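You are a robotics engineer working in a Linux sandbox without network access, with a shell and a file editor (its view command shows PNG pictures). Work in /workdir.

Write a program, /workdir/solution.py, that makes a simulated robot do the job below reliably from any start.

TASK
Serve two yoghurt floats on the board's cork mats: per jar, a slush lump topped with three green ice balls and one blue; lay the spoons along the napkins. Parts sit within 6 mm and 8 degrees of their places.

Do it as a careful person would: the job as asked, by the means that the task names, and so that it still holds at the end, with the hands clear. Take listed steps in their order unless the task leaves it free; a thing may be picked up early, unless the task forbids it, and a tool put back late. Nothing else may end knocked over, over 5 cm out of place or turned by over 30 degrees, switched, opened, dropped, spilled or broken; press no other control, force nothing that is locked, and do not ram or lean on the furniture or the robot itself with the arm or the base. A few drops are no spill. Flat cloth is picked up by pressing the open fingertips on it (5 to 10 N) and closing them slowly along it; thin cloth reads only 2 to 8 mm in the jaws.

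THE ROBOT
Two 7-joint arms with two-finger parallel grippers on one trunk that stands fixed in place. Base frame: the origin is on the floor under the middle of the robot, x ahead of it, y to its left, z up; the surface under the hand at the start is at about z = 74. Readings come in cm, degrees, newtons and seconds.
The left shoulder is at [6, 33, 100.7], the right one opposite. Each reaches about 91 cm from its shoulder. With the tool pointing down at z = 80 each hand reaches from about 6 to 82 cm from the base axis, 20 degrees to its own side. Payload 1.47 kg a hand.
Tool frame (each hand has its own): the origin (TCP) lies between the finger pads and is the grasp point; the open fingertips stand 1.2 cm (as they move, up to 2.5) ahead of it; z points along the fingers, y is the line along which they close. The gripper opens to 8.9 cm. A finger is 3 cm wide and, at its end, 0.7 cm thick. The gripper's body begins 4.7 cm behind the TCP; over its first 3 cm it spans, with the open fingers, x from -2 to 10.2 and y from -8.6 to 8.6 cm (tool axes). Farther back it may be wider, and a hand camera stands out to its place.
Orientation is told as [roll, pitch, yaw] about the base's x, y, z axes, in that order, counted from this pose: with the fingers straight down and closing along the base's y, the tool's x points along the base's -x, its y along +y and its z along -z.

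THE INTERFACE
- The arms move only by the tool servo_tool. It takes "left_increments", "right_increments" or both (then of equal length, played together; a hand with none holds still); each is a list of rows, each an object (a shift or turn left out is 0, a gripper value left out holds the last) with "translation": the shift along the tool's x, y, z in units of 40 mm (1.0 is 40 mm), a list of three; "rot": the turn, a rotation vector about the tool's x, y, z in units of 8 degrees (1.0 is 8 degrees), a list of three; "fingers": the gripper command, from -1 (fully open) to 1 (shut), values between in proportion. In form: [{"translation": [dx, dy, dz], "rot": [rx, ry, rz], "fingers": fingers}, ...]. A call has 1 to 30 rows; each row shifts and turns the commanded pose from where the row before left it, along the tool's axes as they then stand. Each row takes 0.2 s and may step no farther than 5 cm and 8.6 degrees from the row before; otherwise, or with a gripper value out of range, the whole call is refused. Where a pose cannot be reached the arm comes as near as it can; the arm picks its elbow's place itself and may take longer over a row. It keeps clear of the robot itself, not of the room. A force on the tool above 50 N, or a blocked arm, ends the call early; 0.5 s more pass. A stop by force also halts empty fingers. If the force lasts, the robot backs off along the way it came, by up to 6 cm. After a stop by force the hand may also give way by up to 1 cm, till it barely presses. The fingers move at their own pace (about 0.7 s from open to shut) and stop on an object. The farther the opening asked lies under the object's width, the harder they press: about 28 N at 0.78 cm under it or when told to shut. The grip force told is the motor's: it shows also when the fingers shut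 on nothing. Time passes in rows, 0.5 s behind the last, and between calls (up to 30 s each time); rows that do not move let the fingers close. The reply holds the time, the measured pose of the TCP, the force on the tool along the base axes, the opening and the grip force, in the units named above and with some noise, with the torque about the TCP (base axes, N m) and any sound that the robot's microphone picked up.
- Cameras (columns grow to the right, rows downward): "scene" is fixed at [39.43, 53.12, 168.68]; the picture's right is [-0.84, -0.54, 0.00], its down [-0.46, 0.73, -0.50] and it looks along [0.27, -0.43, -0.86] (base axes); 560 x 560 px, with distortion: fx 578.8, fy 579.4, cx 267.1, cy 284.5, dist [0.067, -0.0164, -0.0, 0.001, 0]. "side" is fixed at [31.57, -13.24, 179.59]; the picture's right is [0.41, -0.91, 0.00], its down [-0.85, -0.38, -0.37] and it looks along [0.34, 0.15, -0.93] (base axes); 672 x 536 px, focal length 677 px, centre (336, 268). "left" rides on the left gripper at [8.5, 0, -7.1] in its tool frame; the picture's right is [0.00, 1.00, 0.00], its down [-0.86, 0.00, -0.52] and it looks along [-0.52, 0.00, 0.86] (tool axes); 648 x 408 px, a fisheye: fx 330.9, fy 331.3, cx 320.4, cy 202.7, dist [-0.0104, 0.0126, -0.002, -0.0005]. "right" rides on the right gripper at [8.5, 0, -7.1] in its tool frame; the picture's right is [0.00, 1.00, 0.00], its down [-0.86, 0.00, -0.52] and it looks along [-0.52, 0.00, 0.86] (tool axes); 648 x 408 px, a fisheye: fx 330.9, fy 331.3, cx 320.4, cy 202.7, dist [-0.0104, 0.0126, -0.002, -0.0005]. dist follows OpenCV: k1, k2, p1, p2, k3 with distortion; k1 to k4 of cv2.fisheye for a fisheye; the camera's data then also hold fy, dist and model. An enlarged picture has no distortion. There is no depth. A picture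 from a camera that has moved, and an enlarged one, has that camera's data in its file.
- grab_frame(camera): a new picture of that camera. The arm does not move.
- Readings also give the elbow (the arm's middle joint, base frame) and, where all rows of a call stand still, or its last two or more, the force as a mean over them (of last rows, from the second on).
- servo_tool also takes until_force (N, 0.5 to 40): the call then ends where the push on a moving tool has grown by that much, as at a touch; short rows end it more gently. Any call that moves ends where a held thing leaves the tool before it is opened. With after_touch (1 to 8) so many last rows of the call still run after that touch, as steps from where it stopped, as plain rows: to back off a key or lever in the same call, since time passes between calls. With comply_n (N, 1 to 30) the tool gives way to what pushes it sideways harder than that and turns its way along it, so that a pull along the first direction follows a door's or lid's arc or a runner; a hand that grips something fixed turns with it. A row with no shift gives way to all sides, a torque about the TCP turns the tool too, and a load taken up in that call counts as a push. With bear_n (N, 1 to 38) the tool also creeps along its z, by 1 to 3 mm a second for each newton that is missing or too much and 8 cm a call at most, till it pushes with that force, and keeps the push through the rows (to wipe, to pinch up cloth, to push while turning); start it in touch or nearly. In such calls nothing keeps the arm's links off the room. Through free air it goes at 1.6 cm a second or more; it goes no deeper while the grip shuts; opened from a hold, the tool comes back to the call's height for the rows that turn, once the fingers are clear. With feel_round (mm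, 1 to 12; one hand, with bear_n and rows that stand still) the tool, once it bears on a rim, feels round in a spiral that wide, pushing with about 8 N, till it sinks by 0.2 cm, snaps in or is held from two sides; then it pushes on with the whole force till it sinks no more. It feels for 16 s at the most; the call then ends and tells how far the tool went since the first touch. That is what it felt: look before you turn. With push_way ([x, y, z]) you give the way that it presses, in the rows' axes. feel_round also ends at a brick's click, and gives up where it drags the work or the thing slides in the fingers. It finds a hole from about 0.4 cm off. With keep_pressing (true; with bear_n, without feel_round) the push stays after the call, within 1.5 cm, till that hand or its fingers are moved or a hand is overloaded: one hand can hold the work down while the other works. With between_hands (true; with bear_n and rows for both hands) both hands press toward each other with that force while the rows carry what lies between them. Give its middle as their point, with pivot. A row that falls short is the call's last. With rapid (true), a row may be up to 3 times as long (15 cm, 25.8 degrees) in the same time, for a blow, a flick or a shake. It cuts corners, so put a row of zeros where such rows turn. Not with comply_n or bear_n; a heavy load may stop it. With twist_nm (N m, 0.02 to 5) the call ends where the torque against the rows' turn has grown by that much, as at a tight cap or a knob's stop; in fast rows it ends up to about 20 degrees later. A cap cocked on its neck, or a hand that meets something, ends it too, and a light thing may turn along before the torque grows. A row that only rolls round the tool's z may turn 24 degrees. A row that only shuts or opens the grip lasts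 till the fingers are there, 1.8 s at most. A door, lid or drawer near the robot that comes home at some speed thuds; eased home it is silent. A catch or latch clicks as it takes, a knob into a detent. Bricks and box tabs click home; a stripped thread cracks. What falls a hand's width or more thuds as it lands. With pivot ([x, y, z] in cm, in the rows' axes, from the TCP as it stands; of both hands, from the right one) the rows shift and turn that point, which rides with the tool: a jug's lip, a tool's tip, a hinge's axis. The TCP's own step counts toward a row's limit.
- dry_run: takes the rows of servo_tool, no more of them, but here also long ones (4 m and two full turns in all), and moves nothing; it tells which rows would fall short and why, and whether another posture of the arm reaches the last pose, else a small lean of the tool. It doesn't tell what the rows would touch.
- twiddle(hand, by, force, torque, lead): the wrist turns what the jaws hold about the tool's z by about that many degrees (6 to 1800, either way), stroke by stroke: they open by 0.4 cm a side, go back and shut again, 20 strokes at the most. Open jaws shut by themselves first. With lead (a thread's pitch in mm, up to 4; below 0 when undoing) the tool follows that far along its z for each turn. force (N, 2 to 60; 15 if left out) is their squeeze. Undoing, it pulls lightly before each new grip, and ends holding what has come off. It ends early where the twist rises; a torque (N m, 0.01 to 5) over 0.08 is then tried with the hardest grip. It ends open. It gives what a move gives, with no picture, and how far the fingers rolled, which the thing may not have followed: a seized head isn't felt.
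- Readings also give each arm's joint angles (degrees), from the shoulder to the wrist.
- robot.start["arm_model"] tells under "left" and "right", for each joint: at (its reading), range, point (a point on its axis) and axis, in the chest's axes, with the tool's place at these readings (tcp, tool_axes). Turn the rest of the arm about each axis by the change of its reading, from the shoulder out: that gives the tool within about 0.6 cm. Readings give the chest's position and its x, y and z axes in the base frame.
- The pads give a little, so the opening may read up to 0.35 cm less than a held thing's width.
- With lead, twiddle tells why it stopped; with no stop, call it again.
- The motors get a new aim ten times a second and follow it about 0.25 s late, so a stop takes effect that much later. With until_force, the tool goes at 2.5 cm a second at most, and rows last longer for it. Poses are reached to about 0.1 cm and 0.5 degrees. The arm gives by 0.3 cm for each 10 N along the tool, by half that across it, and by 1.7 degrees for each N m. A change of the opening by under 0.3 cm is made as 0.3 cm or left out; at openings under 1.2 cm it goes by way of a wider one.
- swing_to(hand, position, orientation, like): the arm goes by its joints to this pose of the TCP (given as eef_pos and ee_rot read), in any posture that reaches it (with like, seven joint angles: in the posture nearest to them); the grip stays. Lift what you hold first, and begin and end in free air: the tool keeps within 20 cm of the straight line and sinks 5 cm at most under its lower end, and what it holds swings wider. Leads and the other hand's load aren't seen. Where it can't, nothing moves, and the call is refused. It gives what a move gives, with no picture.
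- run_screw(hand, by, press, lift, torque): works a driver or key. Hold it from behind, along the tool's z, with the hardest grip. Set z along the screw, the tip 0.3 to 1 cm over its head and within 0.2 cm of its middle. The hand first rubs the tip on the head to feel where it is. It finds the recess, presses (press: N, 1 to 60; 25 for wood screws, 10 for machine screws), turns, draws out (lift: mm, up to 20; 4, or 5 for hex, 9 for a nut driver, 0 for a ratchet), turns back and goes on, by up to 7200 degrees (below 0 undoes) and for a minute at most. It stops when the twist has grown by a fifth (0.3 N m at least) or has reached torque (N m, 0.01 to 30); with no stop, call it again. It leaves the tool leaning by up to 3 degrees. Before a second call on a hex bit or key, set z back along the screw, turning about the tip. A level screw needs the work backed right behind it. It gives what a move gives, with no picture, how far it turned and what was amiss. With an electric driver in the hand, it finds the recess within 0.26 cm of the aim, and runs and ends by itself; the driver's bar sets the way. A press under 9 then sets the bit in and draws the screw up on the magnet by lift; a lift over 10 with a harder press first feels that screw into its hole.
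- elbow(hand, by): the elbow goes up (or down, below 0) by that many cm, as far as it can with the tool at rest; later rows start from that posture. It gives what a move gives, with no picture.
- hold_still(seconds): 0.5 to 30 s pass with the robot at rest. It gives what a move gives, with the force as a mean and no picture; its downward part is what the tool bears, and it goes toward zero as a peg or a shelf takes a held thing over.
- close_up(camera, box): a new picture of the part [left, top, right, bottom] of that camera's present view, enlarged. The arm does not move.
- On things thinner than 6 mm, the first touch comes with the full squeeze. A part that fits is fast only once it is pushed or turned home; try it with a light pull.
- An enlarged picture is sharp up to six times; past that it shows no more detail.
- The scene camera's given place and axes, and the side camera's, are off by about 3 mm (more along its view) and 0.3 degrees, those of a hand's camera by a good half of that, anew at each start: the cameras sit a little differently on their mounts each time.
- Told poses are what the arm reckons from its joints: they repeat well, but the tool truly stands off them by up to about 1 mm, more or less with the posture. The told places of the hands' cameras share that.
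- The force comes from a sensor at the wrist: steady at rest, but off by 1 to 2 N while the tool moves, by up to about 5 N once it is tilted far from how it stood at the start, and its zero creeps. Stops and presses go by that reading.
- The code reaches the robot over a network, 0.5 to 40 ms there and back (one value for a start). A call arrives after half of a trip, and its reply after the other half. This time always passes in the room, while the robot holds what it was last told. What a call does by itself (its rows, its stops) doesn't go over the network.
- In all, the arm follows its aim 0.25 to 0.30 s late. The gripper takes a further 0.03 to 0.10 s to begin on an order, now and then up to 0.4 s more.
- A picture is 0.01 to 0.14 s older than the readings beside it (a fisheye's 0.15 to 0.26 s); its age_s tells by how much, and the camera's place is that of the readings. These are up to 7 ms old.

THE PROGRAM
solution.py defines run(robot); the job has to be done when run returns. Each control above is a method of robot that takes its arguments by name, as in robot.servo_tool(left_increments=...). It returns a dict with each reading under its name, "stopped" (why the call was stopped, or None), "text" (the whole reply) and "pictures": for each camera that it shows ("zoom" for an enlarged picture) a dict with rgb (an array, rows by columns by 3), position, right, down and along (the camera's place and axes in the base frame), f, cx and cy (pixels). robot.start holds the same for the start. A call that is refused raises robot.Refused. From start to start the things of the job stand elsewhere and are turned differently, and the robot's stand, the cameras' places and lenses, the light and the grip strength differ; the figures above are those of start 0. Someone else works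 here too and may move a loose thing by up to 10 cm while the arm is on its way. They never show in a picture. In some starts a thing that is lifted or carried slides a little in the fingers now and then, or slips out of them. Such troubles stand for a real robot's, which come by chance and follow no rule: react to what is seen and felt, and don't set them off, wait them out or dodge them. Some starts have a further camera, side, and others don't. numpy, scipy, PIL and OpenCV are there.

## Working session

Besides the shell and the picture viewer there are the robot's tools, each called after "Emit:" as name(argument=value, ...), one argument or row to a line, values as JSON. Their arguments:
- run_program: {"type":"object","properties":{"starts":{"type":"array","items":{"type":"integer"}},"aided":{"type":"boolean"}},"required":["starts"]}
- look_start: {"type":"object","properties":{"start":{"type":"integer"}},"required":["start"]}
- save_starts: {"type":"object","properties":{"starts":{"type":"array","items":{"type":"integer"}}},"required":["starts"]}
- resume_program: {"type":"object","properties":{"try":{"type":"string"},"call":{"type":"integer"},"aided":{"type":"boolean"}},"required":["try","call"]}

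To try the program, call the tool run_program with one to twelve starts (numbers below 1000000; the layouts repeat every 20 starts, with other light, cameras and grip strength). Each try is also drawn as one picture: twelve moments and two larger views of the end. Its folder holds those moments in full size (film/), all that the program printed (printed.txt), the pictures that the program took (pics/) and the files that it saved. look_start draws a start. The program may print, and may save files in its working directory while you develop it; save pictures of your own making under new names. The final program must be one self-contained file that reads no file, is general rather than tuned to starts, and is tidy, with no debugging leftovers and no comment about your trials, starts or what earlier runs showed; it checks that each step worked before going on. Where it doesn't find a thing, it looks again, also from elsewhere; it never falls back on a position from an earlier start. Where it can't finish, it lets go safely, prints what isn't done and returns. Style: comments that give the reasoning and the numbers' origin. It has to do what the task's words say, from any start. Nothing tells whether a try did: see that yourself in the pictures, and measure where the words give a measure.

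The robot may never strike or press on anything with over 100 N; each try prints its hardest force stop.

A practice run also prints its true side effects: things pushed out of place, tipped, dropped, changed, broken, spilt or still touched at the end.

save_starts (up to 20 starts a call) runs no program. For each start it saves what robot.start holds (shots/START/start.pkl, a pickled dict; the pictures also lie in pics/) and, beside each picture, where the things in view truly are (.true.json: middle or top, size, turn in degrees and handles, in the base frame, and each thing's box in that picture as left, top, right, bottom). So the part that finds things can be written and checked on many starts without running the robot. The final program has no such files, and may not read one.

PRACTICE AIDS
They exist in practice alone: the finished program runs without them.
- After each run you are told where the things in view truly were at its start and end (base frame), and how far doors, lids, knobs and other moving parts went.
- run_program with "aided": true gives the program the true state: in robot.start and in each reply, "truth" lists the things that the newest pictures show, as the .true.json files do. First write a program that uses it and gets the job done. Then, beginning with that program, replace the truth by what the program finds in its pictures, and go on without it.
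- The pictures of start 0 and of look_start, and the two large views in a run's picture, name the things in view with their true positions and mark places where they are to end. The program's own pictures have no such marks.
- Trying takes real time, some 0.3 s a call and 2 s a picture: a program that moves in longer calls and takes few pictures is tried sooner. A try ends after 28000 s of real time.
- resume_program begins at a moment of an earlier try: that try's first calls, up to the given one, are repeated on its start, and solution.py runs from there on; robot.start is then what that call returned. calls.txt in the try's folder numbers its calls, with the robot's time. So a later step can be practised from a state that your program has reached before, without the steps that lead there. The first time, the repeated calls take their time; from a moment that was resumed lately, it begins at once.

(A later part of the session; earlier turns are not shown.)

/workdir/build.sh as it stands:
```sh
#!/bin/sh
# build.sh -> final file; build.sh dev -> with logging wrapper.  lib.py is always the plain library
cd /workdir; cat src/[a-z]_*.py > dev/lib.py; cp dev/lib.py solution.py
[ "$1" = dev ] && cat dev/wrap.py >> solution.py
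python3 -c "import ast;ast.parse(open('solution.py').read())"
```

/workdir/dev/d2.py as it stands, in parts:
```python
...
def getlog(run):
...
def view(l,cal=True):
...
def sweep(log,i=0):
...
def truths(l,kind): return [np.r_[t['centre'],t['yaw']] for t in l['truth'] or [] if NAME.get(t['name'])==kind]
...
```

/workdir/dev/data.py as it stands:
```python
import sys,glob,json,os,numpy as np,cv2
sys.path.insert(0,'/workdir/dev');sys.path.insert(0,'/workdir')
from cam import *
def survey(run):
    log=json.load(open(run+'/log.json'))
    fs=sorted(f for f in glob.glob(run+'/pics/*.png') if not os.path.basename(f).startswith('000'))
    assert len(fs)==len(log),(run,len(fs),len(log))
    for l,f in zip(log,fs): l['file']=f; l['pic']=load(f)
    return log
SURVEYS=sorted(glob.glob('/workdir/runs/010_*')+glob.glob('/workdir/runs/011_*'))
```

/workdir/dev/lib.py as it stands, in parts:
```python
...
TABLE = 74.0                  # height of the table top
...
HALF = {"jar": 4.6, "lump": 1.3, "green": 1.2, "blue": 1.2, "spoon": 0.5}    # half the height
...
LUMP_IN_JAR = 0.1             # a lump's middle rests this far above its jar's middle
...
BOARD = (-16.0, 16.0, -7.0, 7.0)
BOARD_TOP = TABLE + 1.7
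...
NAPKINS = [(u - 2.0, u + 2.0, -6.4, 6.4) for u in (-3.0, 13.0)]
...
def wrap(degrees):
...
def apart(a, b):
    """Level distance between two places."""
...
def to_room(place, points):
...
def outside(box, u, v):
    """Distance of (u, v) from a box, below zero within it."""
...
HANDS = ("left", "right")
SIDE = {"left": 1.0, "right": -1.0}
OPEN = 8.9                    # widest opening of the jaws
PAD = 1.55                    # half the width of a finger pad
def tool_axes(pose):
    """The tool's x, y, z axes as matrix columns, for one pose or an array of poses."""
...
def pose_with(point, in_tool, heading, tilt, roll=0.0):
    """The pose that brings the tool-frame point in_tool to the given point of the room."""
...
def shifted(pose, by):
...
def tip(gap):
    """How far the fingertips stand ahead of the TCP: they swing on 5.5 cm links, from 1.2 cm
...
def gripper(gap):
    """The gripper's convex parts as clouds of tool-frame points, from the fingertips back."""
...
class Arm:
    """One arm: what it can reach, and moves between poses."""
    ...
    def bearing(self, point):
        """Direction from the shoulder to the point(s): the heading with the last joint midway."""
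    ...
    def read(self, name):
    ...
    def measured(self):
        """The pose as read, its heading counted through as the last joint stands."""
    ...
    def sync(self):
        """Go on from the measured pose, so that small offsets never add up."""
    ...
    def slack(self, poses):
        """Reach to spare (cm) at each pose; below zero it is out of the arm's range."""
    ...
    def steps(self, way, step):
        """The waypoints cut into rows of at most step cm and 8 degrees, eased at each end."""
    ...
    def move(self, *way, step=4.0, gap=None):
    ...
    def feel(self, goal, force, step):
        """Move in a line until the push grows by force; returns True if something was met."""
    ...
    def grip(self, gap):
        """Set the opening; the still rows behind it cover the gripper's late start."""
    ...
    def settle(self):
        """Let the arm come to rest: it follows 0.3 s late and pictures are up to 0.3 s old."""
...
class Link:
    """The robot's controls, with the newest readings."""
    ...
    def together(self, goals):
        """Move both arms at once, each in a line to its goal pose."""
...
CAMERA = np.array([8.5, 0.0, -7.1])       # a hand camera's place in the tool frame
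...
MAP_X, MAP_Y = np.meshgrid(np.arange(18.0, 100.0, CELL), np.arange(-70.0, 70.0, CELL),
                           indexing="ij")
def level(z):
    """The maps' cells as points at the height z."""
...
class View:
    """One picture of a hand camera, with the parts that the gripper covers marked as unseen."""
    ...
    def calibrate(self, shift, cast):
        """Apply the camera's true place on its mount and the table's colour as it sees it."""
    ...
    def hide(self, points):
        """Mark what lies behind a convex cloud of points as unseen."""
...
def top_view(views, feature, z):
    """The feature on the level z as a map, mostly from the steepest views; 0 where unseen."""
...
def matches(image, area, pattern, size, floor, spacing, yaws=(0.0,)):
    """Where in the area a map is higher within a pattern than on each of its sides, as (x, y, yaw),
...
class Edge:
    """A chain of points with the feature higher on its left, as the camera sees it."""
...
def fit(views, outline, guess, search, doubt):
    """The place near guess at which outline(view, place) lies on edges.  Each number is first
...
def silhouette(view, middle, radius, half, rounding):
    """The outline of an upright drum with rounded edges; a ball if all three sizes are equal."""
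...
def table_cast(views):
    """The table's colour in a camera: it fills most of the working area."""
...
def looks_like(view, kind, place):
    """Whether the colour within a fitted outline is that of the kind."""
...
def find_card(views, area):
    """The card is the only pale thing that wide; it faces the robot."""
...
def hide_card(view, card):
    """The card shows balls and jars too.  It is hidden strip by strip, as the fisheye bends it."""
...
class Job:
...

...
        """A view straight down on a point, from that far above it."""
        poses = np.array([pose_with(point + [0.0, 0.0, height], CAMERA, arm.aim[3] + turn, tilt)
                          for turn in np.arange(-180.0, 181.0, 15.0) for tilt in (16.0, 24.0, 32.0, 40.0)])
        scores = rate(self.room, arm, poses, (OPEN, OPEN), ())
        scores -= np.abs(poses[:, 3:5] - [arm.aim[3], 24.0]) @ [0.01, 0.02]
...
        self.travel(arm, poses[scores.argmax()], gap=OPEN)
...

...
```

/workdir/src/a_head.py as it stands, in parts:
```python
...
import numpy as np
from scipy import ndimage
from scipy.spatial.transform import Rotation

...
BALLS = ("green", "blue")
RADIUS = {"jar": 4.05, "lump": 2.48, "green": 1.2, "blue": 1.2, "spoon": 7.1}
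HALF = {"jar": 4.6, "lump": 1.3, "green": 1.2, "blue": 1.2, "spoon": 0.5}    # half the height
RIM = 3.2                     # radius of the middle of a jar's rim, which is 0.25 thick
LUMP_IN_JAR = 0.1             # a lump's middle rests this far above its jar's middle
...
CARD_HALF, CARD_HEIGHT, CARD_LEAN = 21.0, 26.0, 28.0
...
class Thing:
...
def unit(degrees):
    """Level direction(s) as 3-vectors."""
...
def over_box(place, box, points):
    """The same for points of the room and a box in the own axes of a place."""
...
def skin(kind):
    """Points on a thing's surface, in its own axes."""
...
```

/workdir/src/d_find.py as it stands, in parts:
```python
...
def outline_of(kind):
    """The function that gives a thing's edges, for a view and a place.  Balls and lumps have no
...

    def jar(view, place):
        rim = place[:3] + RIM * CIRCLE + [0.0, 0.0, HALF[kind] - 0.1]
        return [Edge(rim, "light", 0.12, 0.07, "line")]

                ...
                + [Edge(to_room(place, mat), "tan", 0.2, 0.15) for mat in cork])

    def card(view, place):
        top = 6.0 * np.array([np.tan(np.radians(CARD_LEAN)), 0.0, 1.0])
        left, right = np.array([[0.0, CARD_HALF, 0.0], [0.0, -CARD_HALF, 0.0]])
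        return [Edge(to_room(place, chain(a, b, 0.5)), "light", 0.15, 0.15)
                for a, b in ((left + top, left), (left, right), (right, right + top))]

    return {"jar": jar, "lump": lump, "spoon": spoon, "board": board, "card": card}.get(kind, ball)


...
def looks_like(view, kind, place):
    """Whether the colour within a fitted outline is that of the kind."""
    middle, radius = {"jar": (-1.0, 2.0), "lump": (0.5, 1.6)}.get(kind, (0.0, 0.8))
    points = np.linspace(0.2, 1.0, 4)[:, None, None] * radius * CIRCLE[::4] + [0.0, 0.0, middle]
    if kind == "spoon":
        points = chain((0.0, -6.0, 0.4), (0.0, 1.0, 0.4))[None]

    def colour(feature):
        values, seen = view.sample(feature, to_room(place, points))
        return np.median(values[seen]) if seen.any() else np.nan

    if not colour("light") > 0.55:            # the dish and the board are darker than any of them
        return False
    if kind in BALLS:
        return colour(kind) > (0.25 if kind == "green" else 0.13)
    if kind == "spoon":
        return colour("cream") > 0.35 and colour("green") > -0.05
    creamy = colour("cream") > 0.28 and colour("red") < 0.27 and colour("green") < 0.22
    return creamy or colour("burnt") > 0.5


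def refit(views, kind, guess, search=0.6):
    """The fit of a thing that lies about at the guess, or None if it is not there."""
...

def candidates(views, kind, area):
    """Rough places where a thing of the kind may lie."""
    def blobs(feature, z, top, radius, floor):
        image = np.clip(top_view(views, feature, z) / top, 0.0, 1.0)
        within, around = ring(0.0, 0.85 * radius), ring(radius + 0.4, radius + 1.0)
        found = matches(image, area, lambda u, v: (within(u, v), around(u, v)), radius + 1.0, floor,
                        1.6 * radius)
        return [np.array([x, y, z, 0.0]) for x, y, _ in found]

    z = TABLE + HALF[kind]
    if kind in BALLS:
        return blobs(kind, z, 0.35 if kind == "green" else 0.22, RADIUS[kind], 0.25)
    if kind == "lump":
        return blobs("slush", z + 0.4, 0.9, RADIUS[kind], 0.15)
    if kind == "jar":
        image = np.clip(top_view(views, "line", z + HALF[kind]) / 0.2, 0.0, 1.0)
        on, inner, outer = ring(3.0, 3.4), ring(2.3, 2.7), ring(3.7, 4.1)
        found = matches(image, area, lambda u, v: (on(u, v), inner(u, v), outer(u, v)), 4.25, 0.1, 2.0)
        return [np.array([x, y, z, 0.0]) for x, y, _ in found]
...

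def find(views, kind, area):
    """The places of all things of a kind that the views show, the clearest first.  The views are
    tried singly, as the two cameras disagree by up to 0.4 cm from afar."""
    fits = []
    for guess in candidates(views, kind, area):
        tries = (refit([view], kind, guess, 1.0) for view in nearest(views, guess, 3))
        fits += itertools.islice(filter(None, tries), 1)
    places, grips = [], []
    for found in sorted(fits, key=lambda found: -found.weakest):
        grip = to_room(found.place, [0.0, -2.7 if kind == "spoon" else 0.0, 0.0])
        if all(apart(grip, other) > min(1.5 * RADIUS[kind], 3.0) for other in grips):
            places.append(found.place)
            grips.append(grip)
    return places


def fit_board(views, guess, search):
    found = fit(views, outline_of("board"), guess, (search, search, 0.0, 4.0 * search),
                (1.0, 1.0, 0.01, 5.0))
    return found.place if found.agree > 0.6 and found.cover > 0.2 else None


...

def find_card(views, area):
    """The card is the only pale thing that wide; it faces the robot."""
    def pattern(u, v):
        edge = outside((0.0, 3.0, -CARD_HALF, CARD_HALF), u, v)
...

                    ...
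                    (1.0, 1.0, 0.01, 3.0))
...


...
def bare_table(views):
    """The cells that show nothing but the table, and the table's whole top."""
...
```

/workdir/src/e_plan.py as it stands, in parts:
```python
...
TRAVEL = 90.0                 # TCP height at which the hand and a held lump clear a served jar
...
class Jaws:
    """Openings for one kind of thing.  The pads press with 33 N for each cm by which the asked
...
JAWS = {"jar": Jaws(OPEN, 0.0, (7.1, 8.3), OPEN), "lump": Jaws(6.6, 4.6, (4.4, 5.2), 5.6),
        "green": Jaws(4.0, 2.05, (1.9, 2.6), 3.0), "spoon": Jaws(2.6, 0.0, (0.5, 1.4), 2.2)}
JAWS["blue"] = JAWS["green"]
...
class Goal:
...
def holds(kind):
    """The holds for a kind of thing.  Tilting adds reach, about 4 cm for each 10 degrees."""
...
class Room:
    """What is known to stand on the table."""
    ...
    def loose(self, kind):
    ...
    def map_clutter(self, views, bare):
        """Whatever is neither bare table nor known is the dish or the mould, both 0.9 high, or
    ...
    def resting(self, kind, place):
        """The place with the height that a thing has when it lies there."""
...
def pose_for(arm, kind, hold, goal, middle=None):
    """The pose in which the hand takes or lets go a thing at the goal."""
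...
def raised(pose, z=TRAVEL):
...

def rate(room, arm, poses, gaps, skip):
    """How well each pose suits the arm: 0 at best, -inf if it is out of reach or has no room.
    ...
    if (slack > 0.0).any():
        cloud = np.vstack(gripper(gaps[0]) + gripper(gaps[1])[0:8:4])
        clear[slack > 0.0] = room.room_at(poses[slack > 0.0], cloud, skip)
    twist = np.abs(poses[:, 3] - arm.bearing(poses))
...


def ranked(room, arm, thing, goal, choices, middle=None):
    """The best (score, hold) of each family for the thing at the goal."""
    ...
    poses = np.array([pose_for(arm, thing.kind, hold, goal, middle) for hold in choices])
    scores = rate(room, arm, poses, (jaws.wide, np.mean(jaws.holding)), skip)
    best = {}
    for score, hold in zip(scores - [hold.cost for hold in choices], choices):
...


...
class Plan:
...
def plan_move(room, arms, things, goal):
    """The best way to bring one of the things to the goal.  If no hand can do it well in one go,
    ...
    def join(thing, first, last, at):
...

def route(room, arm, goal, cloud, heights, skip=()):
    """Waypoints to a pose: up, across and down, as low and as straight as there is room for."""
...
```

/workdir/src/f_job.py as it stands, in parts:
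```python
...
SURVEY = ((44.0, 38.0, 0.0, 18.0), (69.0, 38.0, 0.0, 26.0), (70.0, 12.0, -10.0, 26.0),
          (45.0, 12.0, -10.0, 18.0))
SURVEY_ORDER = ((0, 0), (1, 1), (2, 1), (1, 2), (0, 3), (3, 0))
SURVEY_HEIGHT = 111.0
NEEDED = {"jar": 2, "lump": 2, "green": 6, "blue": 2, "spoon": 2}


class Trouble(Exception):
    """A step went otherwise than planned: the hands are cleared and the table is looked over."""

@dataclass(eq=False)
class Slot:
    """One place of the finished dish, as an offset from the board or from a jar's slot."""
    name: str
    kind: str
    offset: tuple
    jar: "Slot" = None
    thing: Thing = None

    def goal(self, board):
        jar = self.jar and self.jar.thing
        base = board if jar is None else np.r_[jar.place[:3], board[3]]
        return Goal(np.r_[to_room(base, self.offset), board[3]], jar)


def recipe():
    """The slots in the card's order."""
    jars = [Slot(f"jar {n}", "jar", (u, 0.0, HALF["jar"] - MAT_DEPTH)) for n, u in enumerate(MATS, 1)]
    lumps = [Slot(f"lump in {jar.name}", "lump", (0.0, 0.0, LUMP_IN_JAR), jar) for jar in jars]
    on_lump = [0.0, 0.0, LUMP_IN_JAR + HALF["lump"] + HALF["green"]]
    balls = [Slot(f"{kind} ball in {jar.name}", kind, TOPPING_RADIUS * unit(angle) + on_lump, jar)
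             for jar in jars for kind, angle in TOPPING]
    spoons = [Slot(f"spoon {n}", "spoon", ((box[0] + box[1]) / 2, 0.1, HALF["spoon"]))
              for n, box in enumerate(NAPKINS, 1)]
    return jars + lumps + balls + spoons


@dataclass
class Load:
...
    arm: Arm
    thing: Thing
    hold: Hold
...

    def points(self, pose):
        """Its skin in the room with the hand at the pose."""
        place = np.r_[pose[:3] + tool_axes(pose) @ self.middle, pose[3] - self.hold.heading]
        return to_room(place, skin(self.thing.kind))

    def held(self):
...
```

View /workdir/m.png

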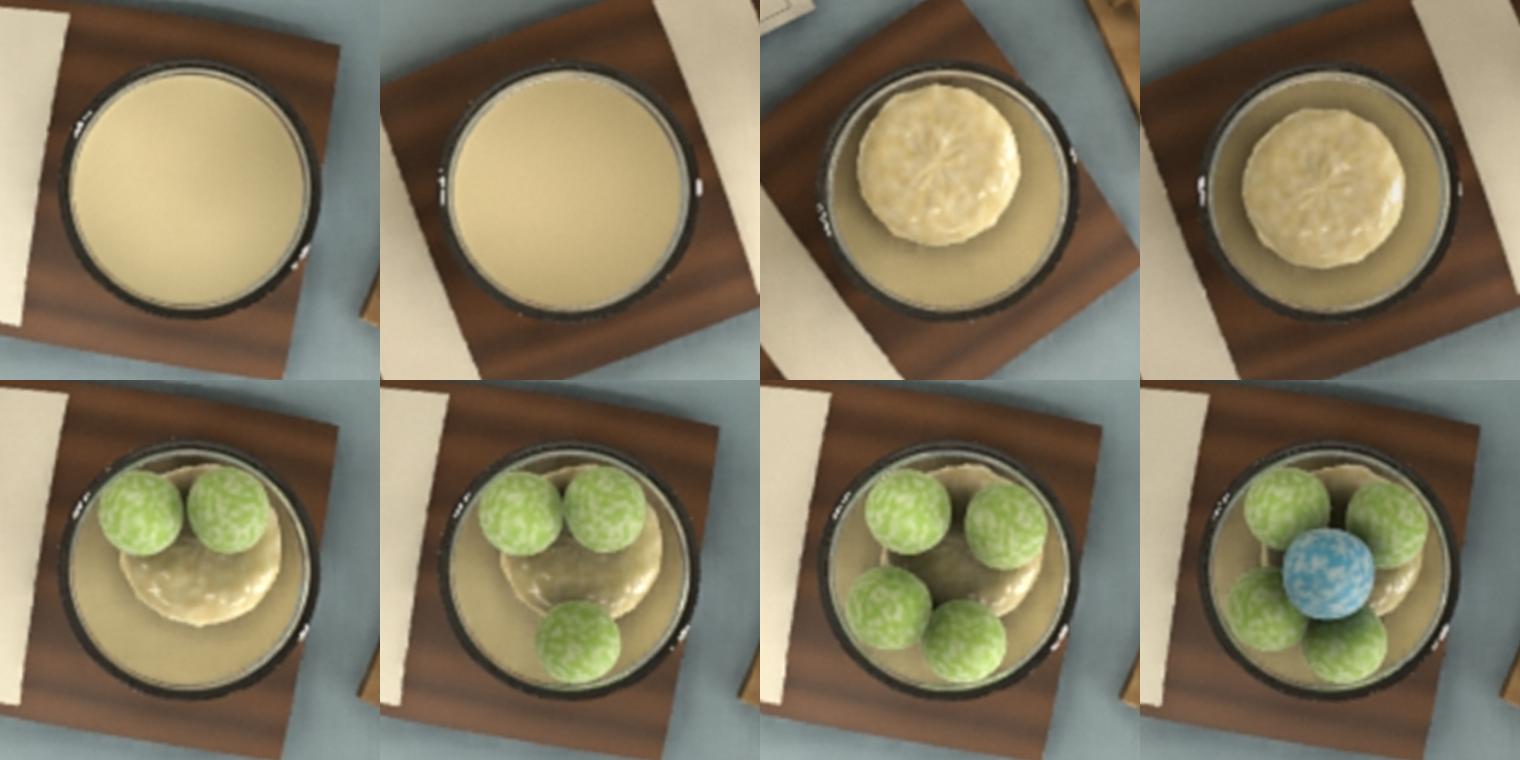

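```bash
cd /workdir; python3 - <<'E'
p='src/d_find.py';s=open(p).read()
s=s.replace('''    def jar(view, place):
        rim =''','''    def sunk_lump(view, place):       # as cream as the yoghurt, but it casts a shadow on that
        points = silhouette(view, place[:3], 2.5 + place[3], HALF["lump"] + place[3], 0.9)
        return [Edge(points, "light", 0.1, 0.07)]

    def jar(view, place):
        rim =''')
s=s.replace('''    return {"jar": jar, "lump": lump, "spoon": spoon, "board": board, "card": card}.get(kind, ball)''',
'''    return {"jar": jar, "lump": lump, "sunk lump": sunk_lump, "spoon": spoon, "board": board,
            "card": card}.get(kind, ball)''')
s=s.replace('''    if not colour("light") > 0.55:            # the dish and the board are darker than any of them
        return False
''','''    # The dish and the board are darker than any of them, unless the hand is near and shades them.
    if not colour("light") > np.interp(view.eye[2] - place[2], (12.0, 30.0), (0.3, 0.55)):
        return False
''')
s=s.replace('''def candidates(views, kind, area):
    """Rough places where a thing of the kind may lie."""''','''def candidates(views, kind, area, floor):
    """Rough places where a thing of the kind may lie, at about the height of that floor."""''')
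s=s.replace("""    def blobs(feature, z, top, radius, floor):""","""    def blobs(feature, z, top, radius, least):""").replace("radius + 1.0, floor,","radius + 1.0, least,")
s=s.replace("    z = TABLE + HALF[kind]\n","    z = floor + HALF[kind]\n")
s=s.replace("def find(views, kind, area):","def find(views, kind, area, floor=TABLE):").replace("candidates(views, kind, area):\n        tries","candidates(views, kind, area, floor):\n        tries")
a=s.index('def fit_board');b=s.index('def find_card')
s=s[:a]+'''def find_sunk_lump(view, jar):
    """The place of the lump in a jar that is seen from above, or None."""
    found = fit([view], outline_of("sunk lump"), np.r_[jar[:2], jar[2] + LUMP_IN_JAR, 0.0],
                (1.3, 1.3, 0.0, 0.0), (2.0, 2.0, 0.05, 0.05))
    return found.place if found.agree > 0.55 else None


def fit_board(views, guess, search):
    return fit(views, outline_of("board"), guess, (search, search, 0.0, 4.0 * search),
               (1.0, 1.0, 0.01, 5.0))


def find_board(views, area, yaws):
    """The board is the one large reddish thing.  Turned half round it would still have its
    napkins and one mat in place, so several candidates are compared."""
    def pattern(u, v):
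        edge = outside(BOARD, u, v)
        paper = np.min([outside(box, u, v) for box in NAPKINS], 0) < 0.0
        return (edge < 0.0) & ~paper, paper | ((edge > 0.0) & (edge < 1.0))

    image = np.clip((top_view(views, "red", BOARD_TOP) - 0.12) / 0.2, 0.0, 1.0)
    guesses = []
    for x, y, yaw in matches(image, area, pattern, 18.5, 0.2, 5.0, yaws)[:3]:
        guess = np.array([x, y, BOARD_TOP, yaw])
        between_napkins = np.mean(NAPKINS, 0)[:2].mean()
        guesses += [guess, np.r_[to_room(guess, [2 * between_napkins, 0.0, 0.0]), yaw + 180.0]]
    fits = [fit_board(views, guess, 1.5) for guess in guesses
            if np.abs(wrap(guess[3] - yaws)).min() < 10.0]
    best = max(fits, key=lambda found: found.agree, default=None)
    return best.place if best and best.agree > 0.6 else None


'''+s[b:]
open(p,'w').write(s)
E
./build.sh dev; cd dev; python3 - <<'E'
from d2 import *
for run,i in (('013_start3',0),('012_start1',14),('012_start0',68)):
    log=getlog(run);vs=sweep(log,i);bare,area=S.bare_table(vs);t=time.time();print(S.find_board(vs,area,np.arange(0,360,8.)),time.time()-t)
log=getlog('012_start0')
for i,l in enumerate(log):
    if 'overlook' in l['by']:
        v=view(l);J=min(truths(l,'jar'),key=lambda t:S.apart(t,v.eye));j=S.refit([v],'jar',J,1.0)
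        f=S.fit([v], S.outline_of("sunk lump"), np.r_[J[:2], J[2] + .1, 0.0],(1.3, 1.3, 0.0, 0.0), (2.0, 2.0, 0.05, 0.05))
        t=time.time()
        print(i,j is not None,f.place-np.r_[j.place[:3],0],round(f.agree,2),[(k[0],(p-j.place)[:3]) for k in S.BALLS for p in S.find([v],k,np.hypot(S.MAP_X-J[0],S.MAP_Y-J[1])<2.6,J[2]+1.4)],round(time.time()-t,1))
E
```

```text
[ 59.8    4.51  75.7  268.48] 1.870009422302246
[ 55.63   6.16  75.76 275.32] 1.8786444664001465
[72.7   3.52 75.73 95.33] 1.868032455444336
11 True [-0.73  1.1   0.31  0.01] 0.22 [] 0.1
15 True [0.9  1.04 0.37 0.01] 0.22 [] 0.1
19 True [ 0.87 -0.17  0.29  0.04] 1.0 [] 0.1
23 True [0.18 0.11 0.34 0.04] 1.0 [] 0.1
47 True [ 0.88 -0.15  0.32  0.06] 0.9 [('g', array([1.24, 1.77, 2.74])), ('g', array([ 1.89, -0.57,  2.82]))] 0.1
51 True [ 0.86 -0.15  0.34  0.07] 0.78 [('g', array([-1.86, -0.72,  2.83])), ('g', array([1.23, 1.76, 2.76])), ('g', array([ 1.95, -0.52,  2.86]))] 0.1Traceback (most recent call last):
  File "<stdin>", line 10, in <module>
AttributeError: 'NoneType' object has no attribute 'place'
```

```bash
cd /workdir; python3 - <<'E'
p='src/a_head.py';s=open(p).read()
s=s.replace("RIM = 3.2                     # radius of the middle of a jar's rim, which is 0.25 thick","RIM, MOUTH = 3.2, 3.08        # radius of a jar's rim: its middle and its inside")
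s=s.replace("from scipy import ndimage\n","from scipy import ndimage, optimize\n")
open(p,'w').write(s)

p='src/e_plan.py';s=open(p).read()
s=s.replace('Jaws(4.0, 2.05, (1.9, 2.6), 3.0)','Jaws(4.0, 2.0, (1.85, 2.6), 3.0)')
s=s.replace('''def rate(room, arm, poses, gaps, skip):''','''def rate(room, arm, poses, cloud, skip=()):''')
s=s.replace('''        cloud = np.vstack(gripper(gaps[0]) + gripper(gaps[1])[0:8:4])
''','')
s=s.replace('''    scores = rate(room, arm, poses, (jaws.wide, np.mean(jaws.holding)), skip)
''','''    cloud = np.vstack(gripper(jaws.wide) + gripper(np.mean(jaws.holding))[0:8:4])
    scores = rate(room, arm, poses, cloud, skip)
''')
s=s.replace('''def route(room''','''def plan_stroke(arm, jar, thing, others, by):
    """First and last pose of a stroke that shifts a thing within a jar, with the shut fingertips
    resting on its top; None if the fingers don't fit.  A lump is dragged along, while a ball rolls
    and so goes half as far as the fingers."""
    cloud, end = np.vstack(gripper(0.0)[:8]), tip(0.0)
    best = -np.inf, None
    for turn, tilt, along in itertools.product(np.arange(-135.0, 136.0, 15.0),
                                               (0.0, 8.0, 16.0, 24.0, 32.0), np.arange(-1.0, 1.1, 0.5)):
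        heading = arm.bearing(jar.place) + turn
        axes = tool_axes([0.0, 0.0, 0.0, heading, tilt, 0.0])
        if thing.kind == "lump":
            spot = thing.place[:3] + [0.0, 0.0, HALF["lump"]] + along * unit(heading)
            contact, stroke = np.array([-PAD if tilt else 0.0, 0.0, end]), by
            cost = abs(along) * (0.3 + abs(by @ axes[:, 1]))        # a drag off its middle turns it
        else:
            rolled = by @ tool_axes([0.0, 0.0, 0.0, heading, 0.0, 0.0])
            spot = thing.place[:3] - HALF[thing.kind] * axes[:, 2]
            contact, stroke = np.array([0.9 * along, 0.0, end]) + rolled / 2, by + axes @ rolled
            cost = 0.1 * abs(along) + 0.5 * abs(rolled[1])
        first = pose_with(spot, contact, heading, tilt)
        poses = np.array([first, shifted(first, stroke)])
        points = (poses[:, None, :3] + cloud @ axes.T).reshape(-1, 3)
        low = points[points[:, 2] < jar.place[2] + HALF["jar"] + 0.5]
        spare = [MOUTH - np.hypot(*(low - jar.place[:3]).T[:2]).max(initial=0.0)]
        spare += [2.0 * (np.linalg.norm(points - ball.place[:3], axis=1).min() - RADIUS[ball.kind])
                  for ball in others]
        score = (4.0 * min(*spare, 0.5) - cost - (tilt / 16.0) ** 2
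                 - abs(heading - arm.aim[3]) / 180.0)
        if min(spare) > 0.1 and score > best[0] and arm.slack([first, raised(first)]).min() > 0.0:
            best = score, poses
    return best[1]


def route(room''')
open(p,'w').write(s)

p='src/f_job.py';s=open(p).read()
a=s.index('@dataclass\nclass Load');
s=s[:a]+'''@dataclass
class Load:
    """A thing in the fingers."""
    arm: Arm
    thing: Thing
    hold: Hold
    middle: np.ndarray        # its middle in the tool frame

    def place(self):
        pose = self.arm.aim
        return np.r_[pose[:3] + tool_axes(pose) @ self.middle, pose[3] - self.hold.heading]

    def points(self):
        return to_room(self.place(), skin(self.thing.kind))


class Job:
    def __init__(self, robot):
        self.robot, self.link = robot, Link(robot)
        self.arms = [Arm(self.link, hand) for hand in HANDS]
        self.room, self.slots = Room(), recipe()
        self.tuning = {}          # for each arm, its camera's shift and colour cast
        self.load = None

    def note(self, *what):
        pass

    # Looking.

    def photo(self, arm):
        arm.settle()
        picture = self.robot.grab_frame(camera=arm.hand)["pictures"][arm.hand]
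        return View(picture, arm.aim, arm.gap)

    def look(self, arm):
        return self.photo(arm).calibrate(*self.tuning[arm])

    def sweep(self):
        """Views of the whole table; the first sweep also calibrates the cameras."""
        photos = {arm: {} for arm in self.arms}
        for pair in SURVEY_ORDER:
            goals = {}
            for arm, k in zip(self.arms, pair):
                x, y, heading, tilt = SURVEY[k]
                side = SIDE[arm.hand]
                goals[arm] = pose_with([x, side * y, SURVEY_HEIGHT], CAMERA, side * heading, tilt)
            if self.link.together(goals):
                raise Trouble("an arm was stopped while looking the table over")
            for arm, k in zip(self.arms, pair):
                if k not in photos[arm]:
                    photos[arm][k] = self.photo(arm)
        views = []
        for arm in self.arms:
            own = list(photos[arm].values())
            if arm not in self.tuning:
                shift = fit(own, finger_outline, [0.0] * 3, [0.5] * 3, [0.3] * 3).place
                self.tuning[arm] = shift, table_cast(own)
            views += [view.calibrate(*self.tuning[arm]) for view in own]
        return views

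    def hide_jars(self, view):
        for thing in self.room.things:
            if thing.kind == "jar" and thing.served:
                view.hide(to_room(thing.place, skin("jar")))

    def survey(self):
        """Note anew where everything lies that is not served yet."""
        room, views = self.room, self.sweep()
        bare, room.area = bare_table(views)
        room.card = find_card(views, room.area)
        if room.card is not None:
            room.area &= over_box(room.card, (0.0, 99.0, -CARD_HALF, CARD_HALF), level(TABLE)) > 1.0
        for view in views:
            hide_card(view, room.card)
            self.hide_jars(view)
        yaws = np.arange(0.0, 360.0, 6.0) if room.board is None else (
            room.board[3] + np.arange(-48.0, 49.0, 6.0))
        board = find_board(views, room.area, yaws)
        if board is None:
            raise Trouble("the board is not in view")
        room.board = board
        room.things = [thing for thing in room.things if thing.served]
        for kind, count in NEEDED.items():
            served = [thing for thing in room.things if thing.kind == kind]
            if len(served) < count:
                places = [place for place in find(views, kind, room.area)
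                          if all(apart(place, thing.place) > 1.5 for thing in served)]
                room.things += [Thing(kind, place) for place in places[:count - len(served)]]
        room.map_clutter(views, bare)
        for thing in room.things:
            if not thing.served:
                thing.place = room.resting(thing.kind, thing.place)

    def overlook(self, arm, point, height):
        """A view straight down on a point, from at least that far above it."""
        options = np.array(list(itertools.product(np.arange(-180.0, 181.0, 15.0),
                                                  (16.0, 24.0, 32.0, 40.0), (0.0, 2.0, 4.0))))
        poses = np.array([pose_with(point + [0.0, 0.0, height + higher], CAMERA, arm.aim[3] + turn, tilt)
                          for turn, tilt, higher in options])
        gap = None if self.load else OPEN
        scores = rate(self.room, arm, poses, *self.bulk(arm, gap))
        scores -= np.abs(options - [0.0, 16.0, 0.0]) @ [0.01, 0.02, 0.1]
        if not np.isfinite(scores.max()):
            raise Trouble("no view from above can be reached")
        self.travel(arm, poses[scores.argmax()], gap)
        return self.look(arm)

    def load_in(self, view):
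        """Where a view shows the ball or lump in the fingers, in the tool frame, or None."""
        load = self.load
        seen = fit([view], outline_of(load.thing.kind), np.r_[load.place()[:3], 0.0],
                   (0.6, 0.6, 0.6, 0.0), (0.3, 0.3, 0.3, 0.04))
        middle = (seen.place[:3] - view.pose[:3]) @ tool_axes(view.pose)
        self.note("inhand", load.middle, middle, seen.agree, seen.cover, seen.place[3])
        if seen.agree > 0.4 and looks_like(view, load.thing.kind, seen.place):
            return middle * [1.0, 0.0, 1.0]
        return None

    def holding(self):
        """Whether the load is in the fingers.  A gentle grip reads little more than an empty one,
        so in doubt the camera decides."""
        arm, kind = self.load.arm, self.load.thing.kind
        low, high = JAWS[kind].holding
        if not low < arm.gap < high:
            return False
        return arm.read("grip_force") > 0.9 or self.load_in(self.look(arm)) is not None

    # Moving.

    def bulk(self, arm, gap=None):
        """The hand with its load as tool-frame points, and the things that are part of it."""
        cloud = np.vstack(gripper(arm.gap if gap is None else gap))
        if self.load is None:
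            return cloud, ()
        held = (self.load.points() - arm.aim[:3]) @ tool_axes(arm.aim)
        return np.vstack([cloud, held]), (self.load.thing,)

    def go(self, arm, *way, step=4.0, gap=None):
        """Move through free air, and make sure of having arrived with the load."""
        stopped = arm.move(*way, step=step, gap=gap)
        if self.load and not self.holding():
            raise Trouble(f"the {self.load.thing.kind} slipped out of the fingers")
        if stopped or np.linalg.norm(arm.measured()[:3] - way[-1][:3]) > 1.5:
            raise Trouble(f"the {arm.hand} arm did not arrive: {stopped}")

    def travel(self, arm, pose, gap=None):
        heights, step = (TRAVEL, TRAVEL + 5.0), 4.0
        if self.load and self.load.thing.kind == "jar":       # low and gently, for it is full
            hanging = arm.aim[2] - self.load.points()[:, 2].min()
            heights, step = hanging + BOARD_TOP + np.array([0.9, 2.3, 4.3, 10.3]), 2.0
        cloud, skip = self.bulk(arm, gap)
        first, *way = route(self.room, arm, pose, cloud, heights, skip)
        if first[2] > arm.aim[2] + 0.1:
            self.go(arm, first, step=step / 2)
        self.go(arm, *way, step=step, gap=gap)

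    def park(self, arm):
        """Stand aside, high and on the arm's own side."""
        home = np.array([32.0, SIDE[arm.hand] * 48.0, 100.0, 0.0, 0.0, 0.0])
        if np.abs(arm.aim - home).max() > 2.0:
            self.travel(arm, home, OPEN)

    def clear_for(self, arm):
        self.park(self.arms[1 - self.arms.index(arm)])

    # Taking and putting.

    def take(self, plan):
        arm, thing, kind = plan.arm, plan.thing, plan.thing.kind
        jaws = JAWS[kind]

        def grasp():
            return pose_for(arm, kind, plan.hold, Goal(thing.place))

        def sighted(views):
            found = refit(views, kind, thing.place)
            if found is None:
                raise Trouble(f"the {kind} is not where it was")
            return self.room.resting(kind, found.place)

        self.clear_for(arm)
        if kind == "jar":         # only from straight above does its rim show evenly all round
            far = self.overlook(arm, thing.place[:3], OVER_JAR)
        else:
            self.travel(arm, raised(grasp()), OPEN)
            far = self.look(arm)
        thing.place = sighted([far])
        # A second look, with the fingertips just above it, is as late as a look can be.
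        above = {"jar": 7.0, "spoon": 5.0}.get(kind, 3.5)
        self.travel(arm, shifted(grasp(), [0.0, 0.0, above]), max(jaws.wide, 5.0))
        near = self.look(arm)
        place = sighted([near])
        if apart(place, thing.place) > 0.5:
            thing.place = place
        elif kind != "jar":
            thing.place = sighted([far, near])
        pose = grasp()
        self.go(arm, shifted(pose, [0.0, 0.0, above - 0.7]), gap=jaws.wide)
        if arm.feel(pose, 4.0, 0.3):
            if arm.aim[2] > pose[2] + 0.45:
                raise Trouble(f"the fingers met something on the way down to the {kind}")
            arm.move(shifted(arm.aim, [0.0, 0.0, 0.3]))
        arm.grip(jaws.asked)
        arm.settle()
        middle = (thing.place[:3] - arm.aim[:3]) @ tool_axes(arm.aim)
        self.load = Load(arm, thing, plan.hold, middle * [1.0, 0.0, 1.0])     # the jaws centre it
        if not self.holding():
            raise Trouble(f"the fingers missed the {kind}")

    def put_pose(self, goal):
        """The best pose for the load at the goal."""
        load = self.load
        kind, family = load.thing.kind, load.hold.family
        choices = [hold for hold in holds(kind) if hold.family == family]
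        best = ranked(self.room, load.arm, load.thing, goal, choices, load.middle)
        if not best:
            raise Trouble(f"the {kind} can't be brought to its place")
        return pose_for(load.arm, kind, best[family][1], goal, load.middle)

    def release(self):
        arm, thing = self.load.arm, self.load.thing
        thing.place, self.load = self.load.place(), None
        arm.grip(JAWS[thing.kind].loose)
        self.go(arm, shifted(arm.aim, [0.0, 0.0, 6.5 if thing.kind == "jar" else 3.0]), step=1.5)

    def set_down(self, pose):
        """Lower the load till it stands, and let it go."""
        arm, kind = self.load.arm, self.load.thing.kind
        near = shifted(pose, [0.0, 0.0, 0.9])
        met = arm.feel(near, 4.0, 0.4) or arm.feel(shifted(pose, [0.0, 0.0, -0.6]), 2.0, 0.1)
        self.note("down", met, arm.aim - pose)
        if met and arm.aim[2] > pose[2] + 1.5:
            raise Trouble(f"the {kind} met something on the way down")
        self.release()

    def put_on_table(self, goal):
        pose = self.put_pose(goal)
        self.travel(self.load.arm, shifted(pose, [0.0, 0.0, 2.0]))
        self.set_down(pose)

    def put_on_board(self, slot):
        room, arm = self.room, self.load.arm
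        pose = self.put_pose(slot.goal(room.board))
        self.travel(arm, shifted(pose, [0.0, 0.0, 2.0 if slot.kind == "jar" else 9.0]))
        view = self.look(arm)
        view.hide(self.load.points())
        self.hide_jars(view)
        board = fit_board([view], room.board, 0.6)
        self.note("board", board.place - room.board, board.agree, board.cover)
        if board.agree < 0.5 or apart(board.place, room.board) > 0.6:
            raise Trouble("the board is not where it was")
        self.set_down(pose)

    def put_in_jar(self, slot):
        arm, jar = self.load.arm, slot.jar.thing
        view = self.overlook(arm, jar.place[:3], OVER_JAR)
        middle = self.load_in(view)
        if middle is not None:
            self.load.middle = middle
        view.hide(self.load.points())
        self.sight_jar(view, jar)
        pose = self.put_pose(slot.goal(self.room.board))
        above = shifted(pose, [0.0, 0.0, 2.5 if slot.kind == "lump" else 0.8])
        self.go(arm, raised(above, min(arm.aim[2], TRAVEL)), above, step=2.0)
        if arm.feel(pose, 3.0, 0.2):
            self.note("touch", arm.aim - pose)
        arm.settle()
        self.note("aim", self.load.place()[:3] - jar.place[:3], slot.goal(self.room.board).place[:3] - jar.place[:3])
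        self.release()

    # Checking and mending.

    def sight_jar(self, view, jar):
        rim = fit([view], outline_of("jar"), jar.place, (1.0, 1.0, 0.0, 0.0), (2.0, 2.0, 0.02, 0.04))
        self.note("rim", (rim.place - jar.place)[:2], rim.agree, rim.cover)
        if rim.agree < 0.6:
            raise Trouble("a jar is not where it was")
        jar.place[:2] = rim.place[:2]

    def check_on_board(self, arm, slot, thing):
        """Count a jar or spoon as served if it is seen well in its place."""
        room = self.room
        thing.place = slot.goal(room.board).place
        view = self.overlook(arm, thing.place[:3], OVER_JAR if slot.kind == "jar" else 24.0)
        found = refit([view], slot.kind, thing.place, 1.0)
        if found is None:
            raise Trouble(f"the {slot.kind} is not where it was put")
        thing.place = room.resting(slot.kind, found.place)
        view.hide(to_room(thing.place, skin(slot.kind)))
        self.hide_jars(view)
        board = fit_board([view], room.board, 0.6)
        self.note("board", board.place - room.board, board.agree, board.cover, board.weakest)
        goal = slot.goal(room.board).place
        turned = abs(wrap(thing.place[3] - goal[3])) * (slot.kind == "spoon")
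        self.note("check", slot.name, thing.place - goal, turned)
        if apart(thing.place, goal) < 0.35 and turned < 4.0:
            slot.thing, thing.served = thing, True

    def take_stock(self, arm, jar_slot):
        """See what lies in a jar, and match it to the jar's slots."""
        room, jar = self.room, jar_slot.thing
        view = self.overlook(arm, jar.place[:3], OVER_JAR)
        self.sight_jar(view, jar)
        lump, *tops = [slot for slot in self.slots if slot.jar is jar_slot]
        mouth = np.hypot(MAP_X - jar.place[0], MAP_Y - jar.place[1]) < MOUTH - 0.5
        floor = jar.place[2] + LUMP_IN_JAR + HALF["lump"]
        seen = {kind: find([view], kind, mouth, floor) for kind in BALLS}
        if not any(seen.values()):
            place = find_sunk_lump(view, jar.place)
            seen["lump"] = [] if place is None else [place]
        for kind, places in seen.items():
            slots = [slot for slot in (lump, *tops) if slot.kind == kind]
            room.things = [t for t in room.things if all(t is not slot.thing for slot in slots)]
            goals = [slot.goal(room.board).place for slot in slots]
            far = np.array([[apart(goal, place) ** 2 for place in places] for goal in goals])
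            for slot in slots:
                slot.thing = None
            for i, j in zip(*optimize.linear_sum_assignment(far)):
                slots[i].thing = Thing(kind, np.r_[places[j][:2], goals[i][2:]], True)
                room.things.append(slots[i].thing)
        self.note("stock", *[(slot.thing.place - slot.goal(room.board).place)[:2] for slot in (lump, *tops) if slot.thing])

    def stroke(self, arm, first, last):
        """Rest the shut fingertips lightly on what lies under the first pose, and draw them on."""
        self.travel(arm, raised(first), 0.0)
        self.go(arm, shifted(first, [0.0, 0.0, 4.0]), step=2.0)
        met = (arm.feel(shifted(first, [0.0, 0.0, 0.6]), 3.0, 0.25)
               or arm.feel(shifted(first, [0.0, 0.0, -0.5]), 1.5, 0.07))
        f0 = np.array(arm.read("contact_force")); z0 = arm.aim[2] - first[2]
        if met and arm.aim[2] < first[2] + 0.5:
            arm.move(shifted(arm.aim, [0.0, 0.0, -0.05]))
            f1 = np.array(arm.read("contact_force"))
            arm.feel(arm.aim + last - first, 6.0, 0.1)
            self.note("stroke", first[3:5], (last - first)[:3], z0, f0, f1, np.array(arm.read("contact_force")))
        else:
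            self.note("no stroke", met, z0, f0)
        self.go(arm, raised(arm.aim), step=1.5)

    def tend(self, arm, jar_slot):
        """Look into a jar, and shift what has not landed close enough to its place."""
        inside = [slot for slot in self.slots if slot.jar is jar_slot]
        for strokes_left in range(5, -1, -1):
            self.take_stock(arm, jar_slot)
            balls = [slot for slot in inside[1:] if slot.thing]
            wrong = []
            for slot in balls or [slot for slot in inside[:1] if slot.thing]:
                by = (slot.goal(self.room.board).place - slot.thing.place)[:3]
                if np.linalg.norm(by) > CLOSE[slot.kind]:
                    wrong.append((np.linalg.norm(by), by, slot))
            for off, by, slot in sorted(wrong, key=lambda item: -item[0]):
                others = [other.thing for other in balls if other is not slot]
                poses = plan_stroke(arm, jar_slot.thing, slot.thing, others, by * min(1.0, 0.8 / off))
                if poses is not None and strokes_left:
                    self.stroke(arm, *poses)
                    break
            else:
                return

    # The steps.

    def serve(self, slot):
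        """One attempt at a slot, or at the first leg of it."""
        room = self.room
        things, goal = room.loose(slot.kind), slot.goal(room.board)
        if not things:
            raise Trouble(f"no {slot.kind} is in view")
        plan = plan_move(room, self.arms, things, goal)
        if plan is None:
            raise Trouble(f"no {slot.kind} can be reached")
        self.note("plan", slot.name, plan.arm.hand, plan.thing.place, plan.hold.family, plan.hold.heading, plan.hold.tilt, plan.score)
        self.take(plan)
        if plan.goal is not goal:
            self.put_on_table(plan.goal)
        elif slot.jar is None:
            self.put_on_board(slot)
            self.check_on_board(plan.arm, slot, plan.thing)
        else:
            self.put_in_jar(slot)
            room.things.remove(plan.thing)
            self.tend(plan.arm, slot.jar)

    def clear_hands(self):
        if self.load and self.holding():
            self.put_on_table(Goal(self.load.thing.place))
        self.load = None
        for arm in self.arms:
            arm.sync()
            if arm.aim[2] < TRAVEL:
                arm.grip(min(arm.gap + 1.0, OPEN))
                arm.move(raised(arm.aim), step=2.0)
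            arm.move(raised(arm.aim, 100.0), gap=OPEN)

    def missing(self):
        return [slot for slot in self.slots if slot.thing is None]

    def run(self):
        surveys, attempts = 6, 30
        while self.missing() and surveys and attempts:
            try:
                surveys -= 1
                self.clear_hands()
                self.survey()
                while self.missing() and attempts:
                    attempts -= 1
                    self.serve(self.missing()[0])
            except Trouble as trouble:
                print(f"Looking again: {trouble}.")
        self.clear_hands()
        for arm in self.arms:
            self.park(arm)
        names = [slot.name for slot in self.missing()]
        print("Not done: " + ", ".join(names) if names else "Both floats are served.")


def run(robot):
    Job(robot).run()
'''
s=s.replace('''"spoon": 2}
''','''"spoon": 2}
OVER_JAR = 19.0               # from this far above a jar's middle the fingers clear its rim
CLOSE = {"lump": 0.25, "green": 0.35, "blue": 0.35}
''',1)
open(p,'w').write(s)
E
cat > dev/ev.py <<'E'
"""ev.py RUN... : final errors from the last truth in log.json"""
from d2 import *
def errors(T):
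    b=[np.r_[t['centre'][:2],75.7,t['yaw']] for t in T if t['name']=='serving board'][-1]
    return b
if __name__=='__main__':
  for run in sys.argv[1:]:
    log=json.load(open(run+'/log.json'));out=[]
    b=[truths(l,'board')[0] for l in log if truths(l,'board')][-1];b[2]=75.7
    fin=json.load(open(run+'/final.json')) if os.path.exists(run+'/final.json') else None
    for sl in S.recipe():
        g=S.to_room(b,np.array(sl.offset)+(sl.jar.offset if sl.jar else 0))
        for l in log[::-1]:
            c=[t for t in truths(l,sl.kind) if S.apart(t,g)<1.5]
            if c: t=min(c,key=lambda t:S.apart(t,g));out.append(f"{sl.kind[0]}{np.linalg.norm(t[:3]-g):.2f}"+(f"/{S.wrap(t[3]-b[3]):.0f}" if sl.kind=='spoon' else ''));break
        else: out.append(sl.kind[0]+'---')
    print(run.split('/')[-1],*out)
E
./build.sh dev
```

```text
(no output)
```

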